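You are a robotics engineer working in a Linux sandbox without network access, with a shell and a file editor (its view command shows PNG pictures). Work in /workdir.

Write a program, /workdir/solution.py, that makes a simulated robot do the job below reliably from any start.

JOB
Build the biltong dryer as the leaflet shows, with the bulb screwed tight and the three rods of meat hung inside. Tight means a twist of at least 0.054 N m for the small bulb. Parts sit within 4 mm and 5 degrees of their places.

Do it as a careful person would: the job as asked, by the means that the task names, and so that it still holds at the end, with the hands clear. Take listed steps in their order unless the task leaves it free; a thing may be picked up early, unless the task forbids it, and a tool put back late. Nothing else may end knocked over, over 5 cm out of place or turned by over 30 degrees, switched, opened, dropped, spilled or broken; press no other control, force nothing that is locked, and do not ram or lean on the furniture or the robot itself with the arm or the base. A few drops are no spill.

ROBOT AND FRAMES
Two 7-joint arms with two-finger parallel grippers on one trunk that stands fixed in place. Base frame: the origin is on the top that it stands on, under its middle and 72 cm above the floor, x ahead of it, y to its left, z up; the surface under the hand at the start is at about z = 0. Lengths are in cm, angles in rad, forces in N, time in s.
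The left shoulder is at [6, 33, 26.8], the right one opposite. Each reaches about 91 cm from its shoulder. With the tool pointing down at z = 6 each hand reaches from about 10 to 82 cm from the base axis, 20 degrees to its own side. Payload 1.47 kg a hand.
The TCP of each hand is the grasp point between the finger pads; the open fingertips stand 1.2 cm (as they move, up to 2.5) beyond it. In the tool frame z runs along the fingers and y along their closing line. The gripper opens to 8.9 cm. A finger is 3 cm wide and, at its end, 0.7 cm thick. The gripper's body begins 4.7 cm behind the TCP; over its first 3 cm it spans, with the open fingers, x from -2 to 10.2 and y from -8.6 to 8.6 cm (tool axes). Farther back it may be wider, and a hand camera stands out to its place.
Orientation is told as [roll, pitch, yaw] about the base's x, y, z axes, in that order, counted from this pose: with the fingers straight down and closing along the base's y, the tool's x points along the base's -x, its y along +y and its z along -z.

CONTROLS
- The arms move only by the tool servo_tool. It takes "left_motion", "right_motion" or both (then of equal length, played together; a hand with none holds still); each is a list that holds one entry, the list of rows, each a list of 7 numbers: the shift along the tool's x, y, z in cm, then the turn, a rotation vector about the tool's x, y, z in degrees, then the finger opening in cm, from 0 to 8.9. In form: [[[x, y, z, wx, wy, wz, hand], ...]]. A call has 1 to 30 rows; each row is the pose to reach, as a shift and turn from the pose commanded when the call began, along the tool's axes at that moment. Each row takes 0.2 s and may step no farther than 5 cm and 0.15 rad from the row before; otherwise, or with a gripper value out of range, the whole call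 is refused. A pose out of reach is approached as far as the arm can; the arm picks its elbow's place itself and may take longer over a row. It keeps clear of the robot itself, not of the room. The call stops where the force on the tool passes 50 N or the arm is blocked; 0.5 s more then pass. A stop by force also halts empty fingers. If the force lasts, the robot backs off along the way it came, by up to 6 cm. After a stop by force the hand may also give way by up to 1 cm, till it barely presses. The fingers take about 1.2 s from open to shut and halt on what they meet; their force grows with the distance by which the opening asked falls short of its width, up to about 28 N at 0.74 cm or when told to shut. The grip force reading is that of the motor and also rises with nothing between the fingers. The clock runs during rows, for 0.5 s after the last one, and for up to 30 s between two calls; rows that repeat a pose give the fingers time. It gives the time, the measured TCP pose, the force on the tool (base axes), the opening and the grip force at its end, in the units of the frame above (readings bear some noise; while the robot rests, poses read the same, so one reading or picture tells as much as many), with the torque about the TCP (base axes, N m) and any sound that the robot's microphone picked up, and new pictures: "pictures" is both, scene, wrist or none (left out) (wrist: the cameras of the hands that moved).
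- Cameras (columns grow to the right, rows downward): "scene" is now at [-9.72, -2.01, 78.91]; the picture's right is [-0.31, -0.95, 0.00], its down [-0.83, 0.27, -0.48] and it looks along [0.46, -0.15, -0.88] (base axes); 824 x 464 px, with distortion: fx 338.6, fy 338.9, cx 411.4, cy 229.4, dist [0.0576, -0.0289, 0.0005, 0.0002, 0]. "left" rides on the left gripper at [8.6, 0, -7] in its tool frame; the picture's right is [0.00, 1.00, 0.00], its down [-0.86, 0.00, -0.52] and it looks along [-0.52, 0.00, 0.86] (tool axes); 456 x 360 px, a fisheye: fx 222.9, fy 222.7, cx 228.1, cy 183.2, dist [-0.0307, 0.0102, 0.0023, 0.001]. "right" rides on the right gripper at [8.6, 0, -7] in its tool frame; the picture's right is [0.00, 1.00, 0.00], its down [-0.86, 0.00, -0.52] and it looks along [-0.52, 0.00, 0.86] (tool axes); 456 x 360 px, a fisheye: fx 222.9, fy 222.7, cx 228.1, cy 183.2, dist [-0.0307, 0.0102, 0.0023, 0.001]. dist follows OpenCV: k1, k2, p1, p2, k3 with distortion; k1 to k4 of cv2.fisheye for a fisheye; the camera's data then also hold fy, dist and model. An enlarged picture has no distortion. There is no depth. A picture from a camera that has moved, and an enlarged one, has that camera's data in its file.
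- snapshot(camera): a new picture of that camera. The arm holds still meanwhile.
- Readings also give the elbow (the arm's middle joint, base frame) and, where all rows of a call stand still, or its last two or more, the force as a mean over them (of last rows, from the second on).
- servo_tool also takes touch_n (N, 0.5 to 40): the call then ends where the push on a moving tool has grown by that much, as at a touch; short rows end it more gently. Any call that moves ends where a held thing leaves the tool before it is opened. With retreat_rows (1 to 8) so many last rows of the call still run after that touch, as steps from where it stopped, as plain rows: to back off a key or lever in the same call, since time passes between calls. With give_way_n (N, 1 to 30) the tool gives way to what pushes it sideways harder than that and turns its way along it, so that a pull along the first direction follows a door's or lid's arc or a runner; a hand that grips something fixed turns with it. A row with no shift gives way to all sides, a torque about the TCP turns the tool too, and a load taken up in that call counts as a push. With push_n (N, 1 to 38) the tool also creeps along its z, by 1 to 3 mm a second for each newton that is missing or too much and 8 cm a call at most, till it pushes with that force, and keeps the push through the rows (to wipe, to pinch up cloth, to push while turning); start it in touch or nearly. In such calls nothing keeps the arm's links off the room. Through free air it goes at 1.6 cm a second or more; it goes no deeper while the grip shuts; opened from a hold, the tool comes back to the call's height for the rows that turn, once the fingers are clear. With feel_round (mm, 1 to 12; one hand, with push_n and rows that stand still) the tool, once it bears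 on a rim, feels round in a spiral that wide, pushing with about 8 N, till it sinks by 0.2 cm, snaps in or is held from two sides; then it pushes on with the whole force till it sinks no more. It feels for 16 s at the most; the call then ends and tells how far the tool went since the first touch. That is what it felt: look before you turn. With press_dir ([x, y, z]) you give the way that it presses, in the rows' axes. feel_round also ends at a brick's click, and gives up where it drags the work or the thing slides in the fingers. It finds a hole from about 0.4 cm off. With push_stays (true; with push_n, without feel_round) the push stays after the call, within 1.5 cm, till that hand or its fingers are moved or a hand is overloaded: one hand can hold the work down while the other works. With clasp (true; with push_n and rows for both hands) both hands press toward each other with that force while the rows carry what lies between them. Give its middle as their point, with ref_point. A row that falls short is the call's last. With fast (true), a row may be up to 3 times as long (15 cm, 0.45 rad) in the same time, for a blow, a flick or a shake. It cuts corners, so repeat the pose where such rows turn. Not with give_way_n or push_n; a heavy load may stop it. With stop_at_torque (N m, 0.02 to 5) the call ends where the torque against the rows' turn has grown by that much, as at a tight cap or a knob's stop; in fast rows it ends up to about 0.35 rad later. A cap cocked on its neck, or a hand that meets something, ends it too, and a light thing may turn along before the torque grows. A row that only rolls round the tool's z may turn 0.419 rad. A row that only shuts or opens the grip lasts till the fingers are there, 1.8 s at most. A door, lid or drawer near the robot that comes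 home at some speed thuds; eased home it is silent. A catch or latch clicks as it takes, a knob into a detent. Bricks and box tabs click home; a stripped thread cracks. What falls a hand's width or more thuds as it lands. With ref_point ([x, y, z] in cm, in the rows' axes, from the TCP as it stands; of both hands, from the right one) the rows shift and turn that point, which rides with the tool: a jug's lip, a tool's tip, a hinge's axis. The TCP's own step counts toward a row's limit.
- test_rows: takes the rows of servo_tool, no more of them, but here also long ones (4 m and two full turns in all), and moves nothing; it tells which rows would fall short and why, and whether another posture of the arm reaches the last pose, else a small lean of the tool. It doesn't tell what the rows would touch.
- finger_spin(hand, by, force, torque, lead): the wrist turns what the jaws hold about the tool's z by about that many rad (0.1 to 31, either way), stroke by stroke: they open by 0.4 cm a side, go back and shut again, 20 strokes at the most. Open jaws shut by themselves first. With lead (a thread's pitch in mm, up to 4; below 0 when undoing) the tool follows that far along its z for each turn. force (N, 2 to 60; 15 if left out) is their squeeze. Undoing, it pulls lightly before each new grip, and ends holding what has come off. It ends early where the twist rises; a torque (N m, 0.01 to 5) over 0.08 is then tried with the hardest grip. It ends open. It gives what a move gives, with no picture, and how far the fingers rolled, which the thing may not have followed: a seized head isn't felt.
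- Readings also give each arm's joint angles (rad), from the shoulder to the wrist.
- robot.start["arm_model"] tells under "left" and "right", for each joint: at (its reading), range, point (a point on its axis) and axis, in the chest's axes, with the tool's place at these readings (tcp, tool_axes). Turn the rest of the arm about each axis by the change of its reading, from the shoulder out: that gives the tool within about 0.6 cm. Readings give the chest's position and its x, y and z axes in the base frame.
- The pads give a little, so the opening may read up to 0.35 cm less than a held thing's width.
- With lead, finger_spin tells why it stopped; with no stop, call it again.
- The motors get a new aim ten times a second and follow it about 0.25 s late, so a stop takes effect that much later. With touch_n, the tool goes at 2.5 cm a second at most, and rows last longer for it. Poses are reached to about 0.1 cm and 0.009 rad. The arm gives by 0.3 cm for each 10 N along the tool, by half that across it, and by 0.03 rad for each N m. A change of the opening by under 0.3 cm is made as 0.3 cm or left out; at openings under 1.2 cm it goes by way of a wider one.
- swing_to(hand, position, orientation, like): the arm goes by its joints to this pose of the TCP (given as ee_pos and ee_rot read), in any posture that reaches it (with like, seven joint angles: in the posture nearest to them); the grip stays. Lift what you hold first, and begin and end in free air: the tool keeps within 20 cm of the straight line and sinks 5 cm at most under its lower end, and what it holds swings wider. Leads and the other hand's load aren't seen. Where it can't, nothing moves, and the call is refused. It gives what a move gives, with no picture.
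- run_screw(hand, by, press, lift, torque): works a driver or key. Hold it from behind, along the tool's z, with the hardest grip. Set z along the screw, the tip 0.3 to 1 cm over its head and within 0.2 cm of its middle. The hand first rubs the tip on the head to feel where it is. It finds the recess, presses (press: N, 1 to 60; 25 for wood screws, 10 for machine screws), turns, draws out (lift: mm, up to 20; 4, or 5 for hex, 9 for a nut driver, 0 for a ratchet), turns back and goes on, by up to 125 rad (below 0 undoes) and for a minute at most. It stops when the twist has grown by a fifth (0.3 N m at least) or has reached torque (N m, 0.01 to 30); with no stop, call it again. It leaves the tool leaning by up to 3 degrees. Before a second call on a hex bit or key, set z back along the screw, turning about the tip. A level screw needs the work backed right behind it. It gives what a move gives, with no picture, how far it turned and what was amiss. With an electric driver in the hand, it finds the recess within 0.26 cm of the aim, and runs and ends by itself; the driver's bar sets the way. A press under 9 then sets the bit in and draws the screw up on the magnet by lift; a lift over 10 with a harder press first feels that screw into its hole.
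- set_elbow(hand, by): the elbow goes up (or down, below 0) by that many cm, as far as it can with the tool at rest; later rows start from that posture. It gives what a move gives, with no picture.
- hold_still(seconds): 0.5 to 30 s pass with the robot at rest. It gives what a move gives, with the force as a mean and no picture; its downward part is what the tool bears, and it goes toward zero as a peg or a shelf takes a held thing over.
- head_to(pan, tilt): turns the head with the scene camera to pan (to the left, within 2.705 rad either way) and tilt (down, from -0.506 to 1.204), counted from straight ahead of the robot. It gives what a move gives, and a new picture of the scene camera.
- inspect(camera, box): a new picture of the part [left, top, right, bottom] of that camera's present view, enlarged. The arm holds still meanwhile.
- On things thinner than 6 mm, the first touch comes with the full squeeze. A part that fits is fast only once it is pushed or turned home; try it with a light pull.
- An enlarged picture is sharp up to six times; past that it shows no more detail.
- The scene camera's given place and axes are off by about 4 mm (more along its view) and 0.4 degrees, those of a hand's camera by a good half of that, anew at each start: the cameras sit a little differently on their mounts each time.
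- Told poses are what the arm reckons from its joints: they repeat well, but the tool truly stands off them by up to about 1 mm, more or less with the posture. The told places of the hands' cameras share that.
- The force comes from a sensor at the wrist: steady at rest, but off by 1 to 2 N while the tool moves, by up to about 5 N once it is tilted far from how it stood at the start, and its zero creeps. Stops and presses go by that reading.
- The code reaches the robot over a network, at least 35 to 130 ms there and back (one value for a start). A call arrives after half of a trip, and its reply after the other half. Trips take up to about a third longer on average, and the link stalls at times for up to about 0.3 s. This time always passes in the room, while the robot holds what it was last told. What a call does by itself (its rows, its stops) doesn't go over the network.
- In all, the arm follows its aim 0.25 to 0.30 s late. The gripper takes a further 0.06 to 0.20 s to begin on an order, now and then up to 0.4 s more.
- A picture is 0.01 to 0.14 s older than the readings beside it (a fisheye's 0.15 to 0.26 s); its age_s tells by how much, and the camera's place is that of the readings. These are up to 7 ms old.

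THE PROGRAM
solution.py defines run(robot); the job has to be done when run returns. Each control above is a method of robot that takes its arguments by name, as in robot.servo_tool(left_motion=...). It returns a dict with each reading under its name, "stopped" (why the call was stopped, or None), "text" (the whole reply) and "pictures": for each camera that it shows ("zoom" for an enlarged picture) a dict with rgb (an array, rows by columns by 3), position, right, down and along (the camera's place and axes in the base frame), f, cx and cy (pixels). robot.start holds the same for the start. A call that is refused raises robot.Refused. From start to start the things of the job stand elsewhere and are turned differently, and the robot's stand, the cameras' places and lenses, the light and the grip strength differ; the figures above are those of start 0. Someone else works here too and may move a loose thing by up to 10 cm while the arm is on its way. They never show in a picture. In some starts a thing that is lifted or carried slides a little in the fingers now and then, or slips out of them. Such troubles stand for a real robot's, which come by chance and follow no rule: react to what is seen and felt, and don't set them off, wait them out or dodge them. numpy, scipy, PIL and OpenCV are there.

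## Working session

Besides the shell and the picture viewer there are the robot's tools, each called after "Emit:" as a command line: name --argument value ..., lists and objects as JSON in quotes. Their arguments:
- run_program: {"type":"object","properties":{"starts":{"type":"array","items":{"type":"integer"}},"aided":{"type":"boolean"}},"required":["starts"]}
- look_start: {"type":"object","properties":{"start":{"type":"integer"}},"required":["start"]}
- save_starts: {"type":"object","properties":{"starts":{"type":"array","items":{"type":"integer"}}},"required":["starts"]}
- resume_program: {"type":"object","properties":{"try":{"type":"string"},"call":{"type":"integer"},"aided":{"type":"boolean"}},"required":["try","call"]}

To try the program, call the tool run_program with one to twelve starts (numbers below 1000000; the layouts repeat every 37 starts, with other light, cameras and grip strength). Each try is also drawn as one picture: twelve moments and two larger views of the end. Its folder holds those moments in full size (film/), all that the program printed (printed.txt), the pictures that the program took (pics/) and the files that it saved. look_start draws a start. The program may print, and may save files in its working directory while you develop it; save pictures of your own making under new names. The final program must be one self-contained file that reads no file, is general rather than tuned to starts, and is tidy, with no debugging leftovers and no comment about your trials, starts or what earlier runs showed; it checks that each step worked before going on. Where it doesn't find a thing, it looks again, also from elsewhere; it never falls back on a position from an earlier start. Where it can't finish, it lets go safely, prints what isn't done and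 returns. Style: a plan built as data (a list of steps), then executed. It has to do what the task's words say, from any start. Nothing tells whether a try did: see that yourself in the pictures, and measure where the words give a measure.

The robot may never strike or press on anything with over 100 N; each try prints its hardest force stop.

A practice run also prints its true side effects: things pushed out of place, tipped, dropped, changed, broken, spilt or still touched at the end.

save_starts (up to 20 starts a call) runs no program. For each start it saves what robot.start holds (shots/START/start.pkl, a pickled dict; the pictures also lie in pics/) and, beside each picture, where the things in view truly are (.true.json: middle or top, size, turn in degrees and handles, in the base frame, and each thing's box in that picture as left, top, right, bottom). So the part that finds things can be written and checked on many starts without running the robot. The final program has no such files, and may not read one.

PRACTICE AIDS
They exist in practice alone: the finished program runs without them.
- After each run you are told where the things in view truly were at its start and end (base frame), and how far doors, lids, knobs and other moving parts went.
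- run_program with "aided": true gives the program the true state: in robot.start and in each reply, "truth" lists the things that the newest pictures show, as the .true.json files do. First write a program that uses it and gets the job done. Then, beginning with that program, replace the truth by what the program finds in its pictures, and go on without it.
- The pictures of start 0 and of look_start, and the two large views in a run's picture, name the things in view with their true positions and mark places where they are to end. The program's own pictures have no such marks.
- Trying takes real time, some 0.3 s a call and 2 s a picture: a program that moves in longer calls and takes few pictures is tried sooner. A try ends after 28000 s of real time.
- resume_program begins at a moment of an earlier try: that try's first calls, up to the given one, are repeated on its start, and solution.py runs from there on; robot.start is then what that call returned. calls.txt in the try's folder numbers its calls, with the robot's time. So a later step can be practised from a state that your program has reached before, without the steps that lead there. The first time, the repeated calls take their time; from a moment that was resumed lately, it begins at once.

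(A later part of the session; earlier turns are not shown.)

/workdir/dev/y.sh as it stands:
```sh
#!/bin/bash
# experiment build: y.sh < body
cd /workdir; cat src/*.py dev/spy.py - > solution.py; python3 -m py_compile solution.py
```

```bash
cd /workdir; for s in 1 2 3 5 7 8 9 12 16 20; do echo "## $s"; n=$(grep -n DROP runs/055_start$s/log.txt | tail -1 | cut -d: -f1); tail -n +$n runs/055_start$s/log.txt | grep -v -E "cand|elbow|travel|near wall|swing|swung|DROP|SLIP|slipped|^stand|^slide" | cut -c1-210 | uniq | head -16; done
```

```text
## 1
   base 0.89 (31.13 -13.67 -0.01 y-0.0 t0.1)
   examine end board 0.32 0.28 0.32 0.37 (31.14 -2.16 1.03 y90.0 t0.1) -> (31.01 -2.10 2.25 y89.7 t0.3) 44
   planned 0.31 [ 0.052  0.19   0.037 -0.001 -0.005 -0.   ]
   placed [ 0.052  0.19   0.037 -0.001 -0.005 -0.   ]
 FOUND end board (26.15 1.32 2.38 y50.5 t89.0) [29.7  7.8  2.5] [([31.2, -25.0, 8.4], 90.0, 0), ([29.7, 7.8, 2.6], 157.0, 89)] shot 50 call 149
 FOUND end board (33.23 14.30 2.60 y72.6 t91.0) [29.7  7.8  2.5] [([31.2, -25.0, 8.4], 90.0, 0), ([29.7, 7.8, 2.6], 157.0, 89)] shot 56 call 165
   no reach: ['row 28, 29, 30 (row 28: the arm would meet the other arm; short by 1.2 cm and 0.122 rad; no clear posture reaches the last pose from here; it does w
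   no reach: ['row 28, 29, 30 (row 28: the arm would meet the other arm; short by 1.2 cm and 0.087 rad; no clear posture reaches the last pose from here; it does w
   no reach: ['row 28, 29, 30 (row 28: the arm would meet the other arm; short by 1.3 cm and 0.07 rad; no clear posture reaches the last pose from here; it does wi
   no reach: ['row 29, 30 (row 29: the arm would meet the other arm; short by 1.2 cm and 0.175 rad; no clear posture reaches the last pose from here; it does with 
   no reach: ['row 28, 29, 30 (row 28: the arm would meet the other arm; short by 1.7 cm and 0.192 rad; no clear posture reaches the last pose from here; it does w
   no reach: ['row 28, 29, 30 (row 28: the arm would meet the other arm; short by 1.2 cm and 0.122 rad; no clear posture reaches the last pose from here; it does w
   no reach: ['row 28, 29, 30 (row 28: the arm would meet the other arm; short by 1.2 cm and 0.087 rad; no clear posture reaches the last pose from here; it does w
   no reach: ['row 28, 29, 30 (row 28: the arm would meet the other arm; short by 1.3 cm and 0.07 rad; no clear posture reaches the last pose from here; it does wi
   no reach: ['row 29, 30 (row 29: the arm would meet the other arm; short by 1.2 cm and 0.175 rad; no clear posture reaches the last pose from here; it does with 
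   no reach: ['row 28, 29, 30 (row 28: the arm would meet the other arm; short by 1.7 cm and 0.192 rad; no clear posture reaches the last pose from here; it does w
## 2
  take left (43.14 28.03 15.19 y-89.9 t0.1) put (26.17 -19.99 15.48 y-179.9 t0.0)
   examine end board 0.48 0.42 0.46 (43.11 28.01 0.80 y0.1 t0.1) -> (42.94 27.13 0.75 y-0.5 t0.8) 21
   examine end board 0.48 (42.94 27.13 0.75 y-0.5 t0.8) -> (42.89 27.25 0.68 y1.0 t2.8) 23
   near 0.53
   failed 140.4 [43.19, 27.53, 16.66] F [-0.9, 1.0, 0.2] T [-0.04, 0.1, 0.02] w 2.95 the force on the tool changed by as much  
 FOUND end board (36.58 51.16 0.21 y90.3 t34.4) [36.7 47.   6.3] [([45.2, 28.1, 9.8], 180.0, 17), ([47.9, 28.0, 8.1], 180.0, 2)] shot 29 call 88
  take left (36.87 42.41 13.00 y-179.7 t34.4) put (26.17 -19.99 16.58 y0.1 t0.0)
   examine end board 0.47 0.31 0.29 (36.58 51.16 0.21 y90.3 t34.4) -> (36.22 50.87 0.55 y90.0 t34.3) 30
   examine end board 0.55 (36.22 50.87 0.55 y90.0 t34.3) -> (33.17 51.99 0.19 y95.4 t35.4) 32
   near 0.56
   failed 212.9 [35.75, 40.27, 16.21] F [-0.1, 0.0, 0.4] T [-0.08, -0.03, -0.02] w 3.05 the force on the tool changed by as much  
 NOT FOUND end board (33.17 51.99 0.19 y95.4 t35.4) [33.5 47.7  6.2] [([45.1, 28.1, 9.8], -180.0, 17), ([47.8, 28.0, 8.1], -180.0, 2)] shot 38 call 115
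 NOT FOUND end board (33.17 51.99 0.19 y95.4 t35.4) [33.5 47.7  6.2] [([45.1, 28.1, 9.8], -180.0, 17), ([47.8, 28.0, 8.1], -180.0, 2)] shot 60 call 181
GIVE UP 4 the end board is nowhere to be seen
## 3
  take left (52.65 22.91 15.16 y-90.0 t0.2) put (31.05 -1.93 15.46 y0.0 t0.2)
   examine end board 0.29 0.25 0.28 (52.60 22.88 0.77 y0.0 t0.2) -> (53.91 22.94 0.92 y0.1 t3.7) 46
   failed 275.3 [52.74, 22.97, 23.12] F [-0.1, 0.0, -0.2] T [0.01, -0.02, 0.0] w 3.0   
 FOUND end board (55.67 22.90 0.25 y-3.2 t89.1) [63.1 22.7  0.4] [([31.2, -25.0, 8.4], 90.0, 0), ([63.2, 22.6, 0.6], 172.0, 90)] shot 53 call 169
 FOUND end board (70.47 22.46 0.46 y-0.7 t90.6) [63.1 22.7  0.4] [([31.2, -25.0, 8.4], 90.0, 0), ([63.2, 22.6, 0.6], 172.0, 90)] shot 59 call 185
   no reach: ['row 15, 16, 17, 18, 19 (row 15: the arm is stretched; short by 0.4 cm and 0.017 rad; no clear posture reaches the last pose from here; it does with 
   no reach: ['row 21, 22, 23, 24 (row 21: the arm is stretched; short by 3.6 cm and 0.087 rad; no clear posture reaches the last pose from here; it does with the 
   no reach: ['row 26, 27, 28, 29 (row 26: the arm is stretched; short by 3.4 cm and 0.052 rad; no clear posture reaches the last pose from here; it does with the 
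   no reach: ['row 19, 20, 21, 22, 23 (row 19: the arm is stretched; short by 1.8 cm and 0.07 rad; no clear posture reaches the last pose from here; it does with t
   no reach: ['row 17, 18, 19, 20, 21, 22, 23, 24 (row 17: the arm is stretched; short by 1.0 cm and 0.052 rad; no clear posture reaches the last pose from here; i
   no reach: ['row 15, 16, 17, 18, 19 (row 15: the arm is stretched; short by 0.4 cm and 0.017 rad; no clear posture reaches the last pose from here; it does with 
   no reach: ['row 21, 22, 23, 24 (row 21: the arm is stretched; short by 3.6 cm and 0.087 rad; no clear posture reaches the last pose from here; it does with the 
   no reach: ['row 26, 27, 28, 29 (row 26: the arm is stretched; short by 3.4 cm and 0.052 rad; no clear posture reaches the last pose from here; it does with the 
   no reach: ['row 19, 20, 21, 22, 23 (row 19: the arm is stretched; short by 1.8 cm and 0.07 rad; no clear posture reaches the last pose from here; it does with t
   no reach: ['row 17, 18, 19, 20, 21, 22, 23, 24 (row 17: the arm is stretched; short by 1.0 cm and 0.052 rad; no clear posture reaches the last pose from here; i
   no reach: ['row 18, 19, 20, 21, 22, 23, 24, 25, 26, 27, 28, 29, 30 (row 18: the arm is stretched; short by 0.3 cm and 0.07 rad; no clear posture reaches the las
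## 5
 FOUND end board (28.57 3.44 2.81 y-20.8 t90.7) [35.5  0.7  2.7] [([35.5, 0.7, 3.0], -7.0, 90), ([52.7, 28.0, 8.1], 180.0, 0)] shot 26 call 83
 FOUND end board (42.32 -1.95 2.93 y-21.0 t90.0) [35.4  0.7  2.9] [([35.5, 0.7, 3.0], -7.0, 90), ([52.7, 28.0, 8.1], 180.0, 0)] shot 32 call 98
  take right (28.36 3.46 5.20 y158.9 t44.2) put (31.25 -22.26 16.03 y90.2 t45.8)
   examine end board 0.65 0.53 0.54 0.40 0.36 (42.32 -1.95 2.93 y-21.0 t90.0) -> (42.41 -1.98 3.07 y-21.4 t89.7) 33
   examine end board 0.73 (42.41 -1.98 3.07 y-21.4 t89.7) -> (42.42 -2.00 3.10 y-21.2 t89.9) 35
   near 0.79
   failed 257.8 [28.08, 3.63, 5.94] F [0.4, -0.2, -0.1] T [0.0, 0.01, -0.02] w 5.68 the force on the tool changed by as much  
 NOT FOUND end board (42.42 -2.00 3.10 y-21.2 t89.9) [35.5  0.7  3.1] [([35.6, 0.7, 3.0], -32.0, 90), ([52.7, 28.0, 8.1], 180.0, 0)] shot 64 call 197
GIVE UP 4 the end board is nowhere to be seen
## 7
  take left (34.47 22.98 13.79 y-90.1 t0.4) put (31.62 -13.55 15.54 y90.0 t0.0)
   examine pane 0.46 0.45 0.43 (34.50 23.06 0.71 y-0.1 t0.4) -> (34.72 22.77 0.93 y0.1 t1.6) 43
   examine pane 0.58 (34.72 22.77 0.93 y0.1 t1.6) -> (34.71 22.73 1.04 y-0.1 t1.4) 45
   near 0.53
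   gripped 210.8 [34.83, 22.36, 14.07] F [0.0, 0.1, 0.4] T [-0.01, -0.01, 0.0] w 0.0   
   examine pane 0.62 (34.71 22.73 1.04 y-0.1 t1.4) -> (34.42 22.34 0.99 y-0.1 t1.7) 46
   failed 212.9 [34.83, 22.36, 14.07] F [0.2, 0.2, 0.3] T [-0.03, 0.04, 0.0] w 2.8   
 FOUND pane (36.21 21.64 4.89 y-0.3 t98.9) [42.8 21.6  3.9] [([37.2, 22.8, 9.6], -90.0, 16), ([38.8, 23.0, 7.4], -90.0, 2)] shot 52 call 147
  take left (49.10 17.11 5.46 y-90.1 t8.9) put (31.50 2.55 44.66 y180.0 t90.0)
   examine pane 0.54 0.57 0.65 0.45 0.43 (36.21 21.64 4.89 y-0.3 t98.9) -> (36.13 21.55 4.63 y-0.2 t109.5) 53
   examine pane 0.54 (36.13 21.55 4.63 y-0.2 t109.5) -> (35.99 21.79 4.49 y0.1 t108.2) 55
   near 0.47
   failed 285.9 [49.58, 17.13, 4.99] F [-0.3, 0.8, 1.7] T [-0.1, -0.01, 0.05] w 2.8 the force on the tool changed by as much  
 FOUND pane (29.99 20.35 2.13 y2.3 t90.7) [23.3 20.3  2. ] [([37.2, 22.8, 9.6], -90.0, 16), ([38.8, 23.0, 7.4], -90.0, 2)] shot 61 call 173
 FOUND pane (71.35 -24.66 0.13 y0.1 t1.0) [ 71.2 -24.6   6.8] [([37.2, 22.8, 9.6], -90.0, 16), ([38.8, 23.0, 7.4], -90.0, 2)] shot 89 call 257
   no reach: ['row 19, 20, 21 (row 19: the arm is stretched; short by 5.0 cm and 0.0 rad; another posture of the arm reaches the last pose)']
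## 8
 FOUND end board (41.04 4.78 0.91 y7.4 t89.1) [33.6  4.9  1. ] [([44.9, -0.2, 5.8], -179.0, 90), ([53.0, 24.2, 8.1], 178.0, 0)] shot 26 call 84
  take right (26.11 5.30 3.37 y-177.4 t43.9) put (31.12 -27.29 16.00 y89.9 t45.8)
   examine end board 0.47 0.53 0.45 0.44 0.48 (41.04 4.78 0.91 y7.4 t89.1) -> (42.07 5.54 0.26 y4.2 t103.6) 27
   failed 209.7 [22.81, 6.04, 2.69] F [-0.6, 0.1, 1.1] T [0.04, -0.01, 0.0] w 5.68 the force on the tool changed by as much  
 FOUND end board (39.73 4.75 1.35 y9.7 t88.3) [32.3  4.9  1.6] [([44.9, -0.2, 5.8], -179.0, 90), ([53.0, 24.2, 8.1], 178.0, 0)] shot 34 call 113
  take right (24.85 5.52 4.01 y3.3 t43.6) put (31.12 -27.29 16.00 y-90.1 t45.8)
   examine end board 0.41 0.34 0.32 0.31 0.34 (39.73 4.75 1.35 y9.7 t88.3) -> (39.78 4.34 0.96 y9.4 t88.6) 35
   examine end board 0.38 (39.78 4.34 0.96 y9.4 t88.6) -> (39.83 4.33 0.92 y8.9 t88.9) 37
   near 0.45
   gripped 307.5 [24.89, 5.29, 3.46] F [-0.2, 0.1, 0.3] T [0.0, 0.01, -0.01] w 0.0   
   examine end board 0.51 (39.83 4.33 0.92 y8.9 t88.9) -> (39.70 5.05 1.50 y1.1 t91.8) 38
   failed 309.9 [24.89, 5.29, 3.46] F [-0.3, 0.2, 0.3] T [-0.01, 0.02, -0.02] w 5.71   
 NOT FOUND end board (39.83 4.33 0.92 y8.9 t88.9) [32.4  4.6  1.1] [([44.9, -0.2, 5.8], -179.0, 90), ([53.0, 24.2, 8.1], 178.0, 0)] shot 66 call 216
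GIVE UP 4 the end board is nowhere to be seen
## 9
   base 0.87 (31.22 1.47 -0.03 y-0.1 t0.1)
   examine end board 0.30 0.27 0.30 0.36 (31.23 12.98 1.02 y89.9 t0.1) -> (31.15 12.84 2.39 y89.9 t0.2) 44
   planned 0.32 [ 0.033  0.218  0.023  0.001  0.005 -0.   ]
   placed [ 0.033  0.218  0.023  0.001  0.005 -0.   ]
 FOUND end board (29.20 -2.18 2.47 y95.2 t91.7) [29.4  5.2  2.2] [([31.2, -10.0, 8.4], 90.0, 0), ([20.2, 13.4, 8.2], -87.0, 105)] shot 50 call 145
 FOUND end board (29.32 12.58 2.64 y83.1 t90.3) [29.3  5.2  2.6] [([31.2, -10.0, 8.4], 90.0, 0), ([20.2, 13.4, 8.2], -87.0, 105)] shot 56 call 161
   base 0.88 (31.23 1.45 -0.02 y-0.1 t0.1)
   examine end board 0.33 0.48 0.30 0.38 (31.24 12.96 1.03 y89.9 t0.1) -> (29.52 12.63 2.38 y84.5 t90.1) 59
   planned 0.32 [ 0.197 -0.023 -0.045  0.009  0.004  0.006]
   placed [-0.329  1.718  1.35   0.074 -1.57  -0.075]
 NOT FOUND end board (29.32 12.58 2.64 y83.1 t90.3) [29.3  5.2  2.6] [([31.2, -10.0, 8.4], 90.0, 0), ([20.2, 13.4, 8.2], -87.0, 105)] shot 87 call 249
GIVE UP 5 the end board is nowhere to be seen
## 12
 FOUND end board (32.78 -12.82 3.02 y-81.0 t90.1) [ 33.8 -20.1   3. ] [([33.7, -20.1, 3.0], -7.0, 90), ([48.2, 28.3, 8.1], 179.0, 0)] shot 26 call 80
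 FOUND end board (34.91 -27.43 3.06 y-82.3 t90.1) [ 33.8 -20.1   3. ] [([33.7, -20.1, 3.0], -7.0, 90), ([48.2, 28.3, 8.1], 179.0, 0)] shot 32 call 95
  take right (32.71 -12.62 5.29 y98.1 t44.3) put (26.23 -22.33 16.07 y90.1 t45.8)
   examine end board 0.73 0.49 0.72 0.48 0.42 (34.91 -27.43 3.06 y-82.3 t90.1) -> (34.77 -27.37 3.05 y-82.0 t89.8) 33
   examine end board 0.67 (34.77 -27.37 3.05 y-82.0 t89.8) -> (34.77 -27.38 3.07 y-81.7 t90.0) 35
   near 0.70
   failed 257.2 [32.65, -12.06, 5.85] F [0.4, 0.3, -0.2] T [-0.05, 0.05, -0.05] w 5.68 the force on the tool changed by as much  
 NOT FOUND end board (34.77 -27.38 3.07 y-81.7 t90.0) [ 33.7 -20.1   3.1] [([33.8, -20.2, 3.0], -7.0, 90), ([48.2, 28.3, 8.1], 179.0, 0)] shot 63 call 188
GIVE UP 4 the end board is nowhere to be seen
## 16
  take left (52.63 28.03 14.97 y-90.1 t0.1) put (31.21 3.10 15.38 y-0.0 t0.1)
   examine end board 0.20 0.22 0.21 (52.65 28.05 0.57 y-0.1 t0.1) -> (52.95 28.24 -0.08 y-1.4 t2.6) 48
   failed 273.1 [52.6, 28.02, 22.94] F [-0.7, 0.6, 0.3] T [-0.08, -0.1, 0.01] w 3.0   
 FOUND end board (37.75 30.96 1.41 y-1.2 t25.7) [40.8 30.   8.1] [([31.2, -20.0, 8.4], 90.0, 0), ([48.6, 29.2, 9.1], 176.0, 37)] shot 55 call 165
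  take left (43.73 29.14 14.38 y88.8 t25.7) put (31.21 3.10 15.38 y180.0 t0.1)
   examine end board 0.42 0.40 0.45 (37.75 30.96 1.41 y-1.2 t25.7) -> (43.68 28.91 0.69 y-0.1 t1.4) 56
   examine end board 0.52 (43.68 28.91 0.69 y-0.1 t1.4) -> (42.89 29.67 0.54 y-0.1 t2.2) 58
   near 0.70
   failed 351.9 [43.52, 29.27, 16.77] F [0.9, 0.7, 1.0] T [-0.03, -0.07, 0.02] w 3.04 the force on the tool changed by as much  
 NOT FOUND end board (42.89 29.67 0.54 y-0.1 t2.2) [43.2 29.7  7.9] [([31.2, -20.0, 8.4], 90.0, 0), ([48.5, 29.2, 9.1], 180.0, 39)] shot 64 call 192
 NOT FOUND end board (42.89 29.67 0.54 y-0.1 t2.2) [43.2 29.7  7.9] [([31.2, -20.0, 8.4], 90.0, 0), ([48.5, 29.2, 9.1], 180.0, 39)] shot 87 call 261
GIVE UP 5 the end board is nowhere to be seen
## 20
 NOT FOUND end board (45.14 23.47 0.00 y-19.7 t0.0) [45.1 23.5  7.4] [([45.7, 27.9, 10.5], 171.0, 6), ([52.7, 33.0, 8.1], -180.0, 0)] shot 26 call 84
 NOT FOUND end board (45.14 23.47 0.00 y-19.7 t0.0) [45.1 23.5  7.4] [([45.7, 27.9, 10.5], 171.0, 6), ([52.7, 33.0, 8.1], -180.0, 0)] shot 48 call 153
GIVE UP 4 the end board is nowhere to be seen
```

```bash
cd /workdir; ls; wc -l src/*.py; cat dev/final.sh; cat dev/z.sh
```

```text
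__pycache__
dev
pics
runs
shots
solution.py
src
start0
tab.py
tab.txt
   22 src/00_head.py
   98 src/10_poses.py
  132 src/20_shapes.py
   57 src/25_gripper.py
  164 src/27_kit.py
  287 src/30_seeing.py
  208 src/40_hand.py
  122 src/45_kinds.py
  223 src/50_bench.py
  121 src/55_plan.py
  478 src/60_build.py
   13 src/90_run.py
 1925 total
#!/bin/bash
# final build: concatenates the sources without the debug lines
cd /workdir
python3 - <<'PY'
import glob, re
parts = []
for name in sorted(glob.glob('src/*.py')):
    lines = [line for line in open(name).read().split('\n') if not line.rstrip().endswith('#DBG')]
    parts.append('\n'.join(lines).strip('\n'))
open('solution.py', 'w').write('\n\n\n'.join(parts) + '\n')
PY
python3 -m py_compile solution.py && wc solution.py && awk 'length > 120' solution.py | wc -l
#!/bin/bash
# step build: z.sh FIRST LAST [run folder to resume from]
cd /workdir; python3 -c "import sys;print(open('dev/body.py').read()%($1,$2,'$3'))" | dev/y.sh
if [ -n "$3" ]; then python3 -c "import pickle;print('resume at call',pickle.load(open('runs/$3/state_%02d.pkl'%$1,'rb'))['calls'])"; fi
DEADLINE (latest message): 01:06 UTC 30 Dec
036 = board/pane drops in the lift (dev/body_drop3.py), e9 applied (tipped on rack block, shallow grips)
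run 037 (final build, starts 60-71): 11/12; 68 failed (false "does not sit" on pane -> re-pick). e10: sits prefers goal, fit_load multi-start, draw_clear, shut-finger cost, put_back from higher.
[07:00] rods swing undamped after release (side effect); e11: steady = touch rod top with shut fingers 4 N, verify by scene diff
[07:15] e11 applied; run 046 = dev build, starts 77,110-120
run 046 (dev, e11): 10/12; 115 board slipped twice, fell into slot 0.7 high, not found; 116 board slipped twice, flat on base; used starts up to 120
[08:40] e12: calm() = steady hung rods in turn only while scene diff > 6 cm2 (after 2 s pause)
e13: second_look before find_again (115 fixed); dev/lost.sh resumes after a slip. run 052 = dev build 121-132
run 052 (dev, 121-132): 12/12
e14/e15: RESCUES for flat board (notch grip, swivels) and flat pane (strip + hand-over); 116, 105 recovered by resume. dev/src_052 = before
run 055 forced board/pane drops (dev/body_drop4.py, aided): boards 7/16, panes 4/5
```

```bash
cd /workdir; cat src/00_head.py src/10_poses.py src/20_shapes.py src/25_gripper.py src/27_kit.py
```

```text
"""Builds the biltong dryer. Lengths are in cm, angles in rad, forces in N."""
import copy
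import functools
import itertools
import math
import time
from dataclasses import dataclass

import cv2
import numpy as np
from scipy import ndimage
from scipy.spatial import ConvexHull
from scipy.spatial.transform import Rotation

PI = math.pi
ROW_TURN = 0.14
OPEN = 8.9
PIXEL_ORIGIN = 0.25
FAINT_EDGE = 3.0
CLEAR_EDGE = 14.0


# ---------------------------------------------------------------- poses

def make_pose(position=(0, 0, 0), rotation=None):
    pose = np.eye(4)
    pose[:3, 3] = position
    if rotation is not None:
        pose[:3, :3] = rotation
    return pose


def shift(x=0.0, y=0.0, z=0.0):
    return make_pose((x, y, z))


def turn(x=0.0, y=0.0, z=0.0):
    return make_pose(rotation=Rotation.from_rotvec((x, y, z)).as_matrix())


def inverse(pose):
    return np.linalg.inv(pose)


def apply(pose, points):
    return np.asarray(points, float) @ pose[:3, :3].T + pose[:3, 3]


def rotvec(pose):
    return Rotation.from_matrix(pose[:3, :3]).as_rotvec()


def nudged(pose, change):
    """The pose shifted by change[:3] and turned by change[3:], in its own axes."""
    return pose @ shift(*change[:3]) @ turn(*change[3:])


def difference(start, end):
    """The change that nudges start into end."""
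    relative = inverse(start) @ end
    return np.r_[relative[:3, 3], rotvec(relative)]


def heading(pose):
    return math.atan2(pose[1, 0] - pose[0, 1], pose[0, 0] + pose[1, 1])


def tipped(pose):
    return pose[2, 2] < math.cos(0.1)


def upright(pose):
    return shift(*pose[:3, 3]) @ turn(z=heading(pose))


def wrap(angle):
    return (angle + PI) % (2 * PI) - PI


def unit(vectors):
    vectors = np.asarray(vectors, float)
    return vectors / np.maximum(np.linalg.norm(vectors, axis=-1, keepdims=True), 1e-9)


def distance(a, b):
    return float(np.linalg.norm(a[:3, 3] - b[:3, 3]))


def level_distance(a, b):
    return float(np.linalg.norm(a[:2, 3] - b[:2, 3]))


def separation(a, b, lever):
    """How far two poses are apart, a turn counting as at the end of that lever."""
    return float(np.linalg.norm(difference(a, b) * np.repeat((1, lever), 3)))


def least_turned(poses, other):
    return min(poses, key=lambda pose: np.linalg.norm(difference(pose, other)[3:]))


def alignment(a, b):
    """The cosine between the z axes of two poses."""
    return float(a[:3, 2] @ b[:3, 2])


DOWN = make_pose(rotation=np.diag([-1.0, 1.0, -1.0]))


def tool_pose(position, yaw=0.0, lean=0.0):
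    """Fingers down, turned by yaw, then leant about the closing line (above 0 the camera's side rises)."""
    return shift(*position) @ turn(z=yaw) @ turn(y=lean) @ DOWN


def straight(start, end, step):
    """Poses along the straight way from start to end, at most step cm apart."""
    change = difference(start, end)
    count = max(1, math.ceil(max(np.linalg.norm(change[:3]) / step, np.linalg.norm(change[3:]) / ROW_TURN)))
    return [nudged(start, change * (k + 1) / count) for k in range(count)]


# ---------------------------------------------------------------- shapes

SIDEWAYS, INWARD, AWAY, DOWNWARD = (1, 0), (-1, 1), (-1, 0.15), (0, -1)
WOOD, GREY, BLUE = (-0.5, -0.06), (-0.1, 0.06), (0.0, 0.4)


class Solid:
    """A convex lump, for hiding edges and for keeping clear."""

    def __init__(self, corners, glass=False):
        self.glass = glass
        hull = ConvexHull(np.asarray(corners, float))
        self.planes = np.unique(hull.equations.round(5), axis=0)
        self.corners = hull.points[hull.vertices]
        self.facets = hull.points[hull.simplices]
        self.middle = (hull.min_bound + hull.max_bound) / 2
        self.radius = float(np.linalg.norm(hull.points - self.middle, axis=1).max())

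    def gap(self, points):
        return (points @ self.planes[:, :3].T + self.planes[:, 3]).max(axis=-1)

    def hides(self, points, eye):
        at_points = points @ self.planes[:, :3].T + self.planes[:, 3] + 0.02
        at_eye = self.planes[:, :3] @ eye + self.planes[:, 3] + 0.02
        slope = at_eye - at_points
        crossing = -at_points / np.where(np.abs(slope) < 1e-9, 1e-9, slope)
        enters = np.where(slope < 0, crossing, 0).max(axis=1)
        leaves = np.where(slope >= 0, crossing, 1).min(axis=1)
        return (np.maximum(enters, 0) < np.minimum(leaves, 1)) & (at_eye.max() > 0)

    def skin(self, spacing=1.0):
        points = []
        for a, b, c in self.facets:
            count = math.ceil(max(map(np.linalg.norm, (b - a, c - a, c - b))) / (0.6 * spacing))
            steps = np.array([(i, j) for i in range(count + 1) for j in range(count + 1 - i)]) / count
            points.append(a + steps @ np.array([b - a, c - a]))
        points = np.vstack([self.corners] + points)
        return points[np.unique((points / spacing).round(), axis=0, return_index=True)[1]]


def rectangle(half_x, half_y, z, x=0.0, y=0.0, corner=0.0):
    """The corners of a level rectangle, anticlockwise, rounded off if asked."""
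    points = []
    for quarter, (side_x, side_y) in enumerate(((1, 1), (-1, 1), (-1, -1), (1, -1))):
        for angle in (quarter + np.linspace(0, 1, 4 if corner else 1)) * PI / 2:
            points.append((x + side_x * (half_x - corner) + corner * math.cos(angle),
                           y + side_y * (half_y - corner) + corner * math.sin(angle), z))
    return points


def circle(radius, z, count=24):
    return [(radius * math.cos(a), radius * math.sin(a), z) for a in np.arange(count) * 2 * PI / count]


def block(half_x, half_y, low, high, x=0.0, y=0.0, glass=False):
    return Solid(rectangle(half_x, half_y, low, x, y) + rectangle(half_x, half_y, high, x, y), glass)


class Shape:
    """A part's edges in short pieces, its round surfaces and its solids, in the part's own axes."""

    def __init__(self, piece=0.8):
        self.piece = piece
        self.pieces = np.zeros((0, 9))
        self.cones = []
        self.solids = []
        self.patches = []

    def cut(self, start, end):
        count = max(1, round(np.linalg.norm(np.subtract(end, start)) / self.piece))
        half = np.subtract(end, start) / count / 2
        return np.array([np.r_[start + half * (2 * k + 1), half] for k in range(count)])

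    def line(self, start, end, facing=(0, 0, 0)):
        """An edge; with facing, it shows only from that side."""
        self.pieces = np.vstack([self.pieces, [np.r_[row, unit(facing)] for row in self.cut(start, end)]])

    def loop(self, points, facing=None):
        """A closed edge; facing is (outward, upward) for a level, anticlockwise one."""
        for start, end in zip(points, points[1:] + points[:1]):
            outward = unit(np.cross(np.subtract(end, start), (0, 0, 1)))
            self.line(start, end, facing[0] * outward + (0, 0, facing[1]) if facing else (0, 0, 0))

    def ring(self, radius, z, facing=None):
        self.loop(circle(radius * 1.008, z, 24 if radius > 1 else 12), facing)

    def box(self, half_x, half_y, low, high, x=0.0, y=0.0):
        lower, upper = rectangle(half_x, half_y, low, x, y), rectangle(half_x, half_y, high, x, y)
        self.loop(lower, SIDEWAYS)
        self.loop(upper)
        for start, end in zip(lower, upper):
            self.line(start, end)
        self.solids.append(Solid(lower + upper))

    def lathe(self, *profile, frame=np.eye(4)):
        """A convex round body about the frame's z, from (radius, z) pairs."""
        self.cones += [(frame, *pair) for pair in zip(profile, profile[1:])]
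        self.solids.append(Solid(apply(frame, [point for radius, z in profile for point in circle(radius, z, 20)])))

    def paint(self, tint, points):
        """Points of the upper side whose colour lies in that range from warm to cool."""
        self.patches += [(tint, point) for point in points]

    def include(self, other, pose):
        pieces = (other.pieces.reshape(-1, 3) @ pose[:3, :3].T).reshape(-1, 9)
        self.pieces = np.vstack([self.pieces, pieces + np.r_[pose[:3, 3], np.zeros(6)]])
        self.cones += [(pose @ frame, *ends) for frame, *ends in other.cones]
        self.patches += [(tint, apply(pose, point)) for tint, point in other.patches]
        self.solids += [Solid(apply(pose, solid.corners), solid.glass) for solid in other.solids]

    def edges(self, eye):
        """Middles and half spans of the pieces and outlines that face an eye."""
        facing = self.pieces[:, 6:]
        shows = ((unit(eye - self.pieces[:, :3]) * facing).sum(axis=1) > 0.12) | ~facing.any(axis=1)
        found = [self.pieces[shows, :6]]
        for frame, (r0, z0), (r1, z1) in self.cones:
            x, y, z = apply(inverse(frame), eye)
            cosine = (r0 + (r1 - r0) * (z - z0) / (z1 - z0)) / max(math.hypot(x, y), 1e-6)
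            for side in (-1, 1) if abs(cosine) < 1 else ():
                spoke = frame @ turn(z=math.atan2(y, x) + side * math.acos(cosine))
                found.append(self.cut(*apply(spoke, [(r0, 0, z0), (r1, 0, z1)])))
        found = np.vstack(found)
        return found[:, :3], found[:, 3:]

    def skin(self):
        return np.vstack([solid.skin() for solid in self.solids])

    def corners(self):
        return np.vstack([solid.corners for solid in self.solids])

def prism(half_x, outline):
    """A solid from an outline in y and z."""
    return Solid([(x, y, z) for x in (-half_x, half_x) for y, z in outline])


def finger_reach(opening):
    """How far the fingertips stand beyond the TCP."""
    return math.sqrt(5.5 ** 2 - (opening / 2 - 0.9) ** 2) - 3.0


@functools.cache
def gripper_solids(opening):
    """The two pads, then the rest of the hand, in the tool's axes."""
    pad, tip = opening / 2, finger_reach(opening)
    solids = [prism(1.55, [(side * (pad + y), tip + z) for y, z in ((0, 0), (0.7, 0), (0.8, -3.8), (0, -3.8))])
              for side in (-1, 1)]
    for side in (-1, 1):
        rib = ((0.7, -0.6), (1.2, -1.3), (1.8, -3.7), (3.3, -5.8), (0.7, -5.8))
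        elbow = ((pad + 0.5, tip - 4.2), (pad + 3.3, tip - 5.8), (pad + 4.1, tip - 7.6), (4.0, -10.0), (1.5, -7.6))
        solids += [prism(0.8, [(side * (pad + y), tip + z) for y, z in rib]),
                   prism(1.5, [(side * y, z) for y, z in elbow])]
    solids.append(Solid(rectangle(2.2, 3.5, -4.7) + rectangle(2.6, 5.5, -8) + rectangle(3.8, 5.5, -15, corner=2)))
    solids.append(block(1.15, 1.5, -11.9, -8.1, x=-4.55))
    solids.append(block(1.6, 1.6, -9.6, -5.6, x=9.0))
    solids.append(block(3.5, 1.6, -13, -9, x=6.5))
    solids.append(Solid(circle(5, -15, 12) + circle(5.5, -28, 12)))
    return solids


@functools.cache
def gripper_skin(opening):
    solids = gripper_solids(opening)
    fine = solids[:3] + solids[4:5]
    return np.vstack([solid.skin(0.5) for solid in fine] + [solid.skin(1.2) for solid in solids[3:]])


def clearance(points, poses, obstacles, enough=3.0, too_little=0.0):
    """The least gap between points that ride through the poses and the obstacles, up to enough."""
    least = enough
    for pose in poses:
        moved = apply(pose, points)
        low, high = moved.min(axis=0), moved.max(axis=0)
        for place, solid, bounds in obstacles:
            if (bounds[0] - least < high).all() and (bounds[1] + least > low).all():
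                near = moved[((moved > bounds[0] - least) & (moved < bounds[1] + least)).all(axis=1)]
                if len(near):
                    least = min(least, solid.gap(apply(place, near)).min())
        if least < too_little:
            break
    return least


def as_obstacles(placed):
    corners = [apply(pose, solid.corners) for pose, solid in placed]
    return [(inverse(pose), solid, (points.min(axis=0), points.max(axis=0)))
            for (pose, solid), points in zip(placed, corners)]

# ---------------------------------------------------------------- the kit's parts, each standing on z = 0

MAT = 0.7
DECK = 2.4
POCKET_Y, SLOT_Y, GROOVE, NOTCH = 6.8, 11.51, 5.5, 3.2
BOARD_TOP, NOTCH_DEPTH = 14.8, 1.4


def base_shape():
    shape = Shape(1.0)
    shape.box(7.58, 13.4, 0.1, DECK)
    shape.solids = [block(7.58, 13.4, 0, DECK - 0.25)]
    for side in (-1, 1):
        for y, half_x, half_y in ((POCKET_Y, 4.575, 2.875), (SLOT_Y, 6.55, 0.635)):
            shape.loop(rectangle(half_x + 0.2, half_y + 0.2, DECK, y=side * y))
            shape.loop(rectangle(half_x, half_y, DECK - 0.22, y=side * y), INWARD)
    shape.lathe((2.22, DECK), (2.22, 2.8), (2.08, 3.0))
    shape.lathe((1.3, 3.0), (1.3, 4.4))
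    for radius, z, facing in ((2.22, DECK, SIDEWAYS), (2.22, 2.8, None), (1.3, 4.4, None), (0.84, 4.4, None)):
        shape.ring(radius, z, facing)
    shape.paint(WOOD, rectangle(6, 2, DECK))
    shape.paint(GREY, circle(1.6, DECK + 0.6, 4))
    return shape


def bulb_shape():
    shape = Shape(0.4)
    shape.lathe((0.25, 0), (0.68, 0.3), (0.68, 1.35))
    shape.lathe((0.88, 1.35), (1.28, 2.05), (1.28, 3.85), (0.63, 4.9))
    for radius, z, facing in ((1.28, 2.05, SIDEWAYS), (1.28, 3.85, AWAY), (0.63, 4.9, (-1, -0.3))):
        shape.ring(radius, z, facing)
    shape.paint(GREY, circle(0.7, 4.0, 4))
    return shape


def guard_shape():
    shape = Shape(0.7)
    shape.lathe((2.57, 0), (2.57, 6.1), (2.28, 6.6))
    for radius, z, facing in ((2.57, 0, DOWNWARD), (2.4, 0, DOWNWARD), (2.57, 0.1, SIDEWAYS), (2.57, 1.2, SIDEWAYS),
                              (2.57, 5.62, SIDEWAYS), (2.28, 6.6, None)):
        shape.ring(radius, z, facing)
    shape.paint(GREY, circle(1.0, 2.0, 3) + circle(1.2, 3.5, 4) + circle(1.2, 5.0, 4))
    return shape


def dish_shape():
    shape = Shape(0.8)
    shape.loop(rectangle(4.3, 2.6, 0, corner=0.6), (-1, -0.3))
    shape.loop(rectangle(4.5, 2.8, 0.4, corner=0.78), SIDEWAYS)
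    shape.loop(rectangle(4.5, 2.8, 2.6, corner=0.78))
    shape.loop(rectangle(4.3, 2.6, 2.6, corner=0.58))
    shape.paint(GREY, rectangle(3.5, 1.8, 2.6) + rectangle(1.2, 1.8, 2.6))
    shape.solids = [block(4.3, 2.6, 0, 0.2), block(4.3, 2.6, 0.2, 2.6, glass=True)]
    for side in (-1, 1):
        shape.solids += [block(4.2, 0.1, 0, 2.6, y=side * 2.7), block(0.1, 2.5, 0, 2.6, x=side * 4.4)]
    return shape


def board_shape():
    """Its grooves face -x."""
    shape, top, seat = Shape(0.7), BOARD_TOP, BOARD_TOP - NOTCH_DEPTH
    for side in (-1, 1):
        inner, near, far, end = (side * y for y in (NOTCH + 0.74, GROOVE - 0.185, GROOVE + 0.185, 6.48))
        shape.loop([(0.6, inner, top), (0.6, end, top), (-0.6, end, top), (-0.6, far, top), (-0.06, far, top),
                    (-0.06, near, top), (-0.6, near, top), (-0.6, inner, top)])
        shape.loop(rectangle(0.6, NOTCH / 2 - 0.74, top, y=side * NOTCH / 2))
        shape.solids += [block(0.6, NOTCH / 2 - 0.74, seat, top, y=side * NOTCH / 2),
                         block(0.6, abs(end - inner) / 2, seat, top, y=(end + inner) / 2)]
        for y in (near, far):
            shape.line((-0.6, y, 0), (-0.6, y, top), (-1, 0, 0))
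        x = side * 0.6
        for y in (-6.48, 6.48):
            shape.line((x, y, 0), (x, y, top))
        for y in (-NOTCH, 0, NOTCH):
            notch = [(x, y + across, z) for across, z in ((-0.74, top), (-0.46, top - 0.45), (-0.46, seat),
                                                          (0.46, seat), (0.46, top - 0.45), (0.74, top))]
            for start, stop in zip(notch, notch[1:]):
                shape.line(start, stop, (side, 0, 0))
    shape.loop(rectangle(0.6, 6.48, 0), SIDEWAYS)
    shape.solids.append(block(0.6, 6.48, 0, seat))
    shape.paint(WOOD, [(0, y, top) for y in (-4.8, -1.6, 1.6, 4.8)])
    return shape


def pane_shape():
    shape = Shape(1.0)
    shape.box(0.4, 10.66, 11.92, 13.4)
    for side in (-1, 1):
        for y, half in ((10.66, 0.4), (11.35, 0.15)):
            for x in np.linspace(-half, half, 5)[:-1]:
                shape.line((x, side * y, 13.4), (x + half / 2, side * y, 13.4))
        for x in (-0.15, 0.15):
            shape.line((x, side * 11.35, 0), (x, side * 11.35, 13.4), (0, side, 0))
        shape.line((0, side * 11.35, 0), (0, side * 11.35, 13.4), (0, -side, 0))
    shape.line((0, -11.35, 0), (0, 11.35, 0), (0, 0, 1))
    shape.paint(WOOD, [(0, y, 13.4) for y in (-9, -3, 3, 9)])
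    shape.solids.append(block(0.15, 11.35, 0, 13.4, glass=True))
    return shape


ROD_AXIS = 9.6


def rod_shape():
    shape, frame = Shape(1.0), shift(z=ROD_AXIS) @ turn(x=PI / 2)
    shape.lathe((0.4, -12), (0.4, 12), frame=frame)
    for side in (-1, 1):
        for radius, y in ((0.4, 12), (0.5, 8.4), (0.5, 5.3)):
            shape.loop(list(apply(frame, circle(radius, side * y, 8))))
        shape.solids += [block(0.45, 0.95, 0, 8.0, y=side * y) for y in (5.3, 8.4)]
    shape.paint(GREY, [(0, y, ROD_AXIS) for y in (-9, -3, 3, 9)])
    return shape


def lid_shape():
    shape = Shape(1.0)
    shape.box(7.4, 13.0, 0, 1.6)
    shape.lathe((2.75, 1.6), (2.75, 3.2))
    for radius, z, facing in ((2.75, 1.6, SIDEWAYS), (2.75, 3.2, None), (2.33, 3.2, None)):
        shape.ring(radius, z, facing)
    shape.paint(WOOD, rectangle(6, 11, 1.6) + rectangle(5, 4, 1.6))
    shape.paint((-0.1, 0.4), circle(2.2, 3.2, 8))
    return shape


def fan_shape():
    shape = Shape(0.7)
    shape.lathe((2.15, 0), (2.15, 1.35))
    shape.lathe((2.79, 1.35), (2.79, 2.85), (2.6, 3.0))
    for radius, z, facing in ((2.15, 0, SIDEWAYS), (2.15, 0, DOWNWARD), (2.79, 1.35, SIDEWAYS), (2.79, 1.35, DOWNWARD),
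                              (2.79, 2.82, AWAY)):
        shape.ring(radius, z, facing)
    for radius in (2.42, 1.83, 1.4, 0.96, 0.57):
        shape.ring(radius, 3.0)
    shape.paint((-0.1, 0.15), circle(1.5, 3.0, 6))
    return shape


def rack_shape():
    shape = Shape(1.5)
    shape.box(16.2, 13.8, 0, MAT - 0.15)
    shape.box(8.45, 12.6, MAT - 0.15, 3.05, x=7.9)
    shape.solids.append(block(1.2, 1.2, MAT, 2.1, x=-4.4, y=-4.0))
    shape.paint(BLUE, rectangle(6, 12, MAT, x=-8) + rectangle(2, 6, MAT, x=-8) + rectangle(5, 10, 3.1, x=8))
    return shape


def stand_shape():
    shape = Shape(1.5)
    shape.box(16.25, 13.75, 0, MAT - 0.1, x=-0.15)
    for side in (-1, 1):
        shape.box(6.15, 0.6, MAT - 0.1, 14.05, x=9.15, y=side * SLOT_Y)
    shape.paint(BLUE, rectangle(2.1, SLOT_Y, 14.2, x=9.2) + rectangle(5, 1.5, MAT, x=9.2) + rectangle(6, 9, MAT, x=-4))
    return shape


def leaflet_shape():
    shape = Shape(2.0)
    face = [(-9.6, 21.1, 0.2), (-9.6, -21.1, 0.2), (5.7, -21.1, 26.5), (5.7, 21.1, 26.5)]
    shape.loop(face)
    shape.paint(GREY, [(0.58 * z - 9.6, y, z) for z in (2, 13, 24) for y in range(-19, 20, 4)])
    shape.solids.append(Solid(face + rectangle(9.6, 21.1, 0)))
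    return shape
```

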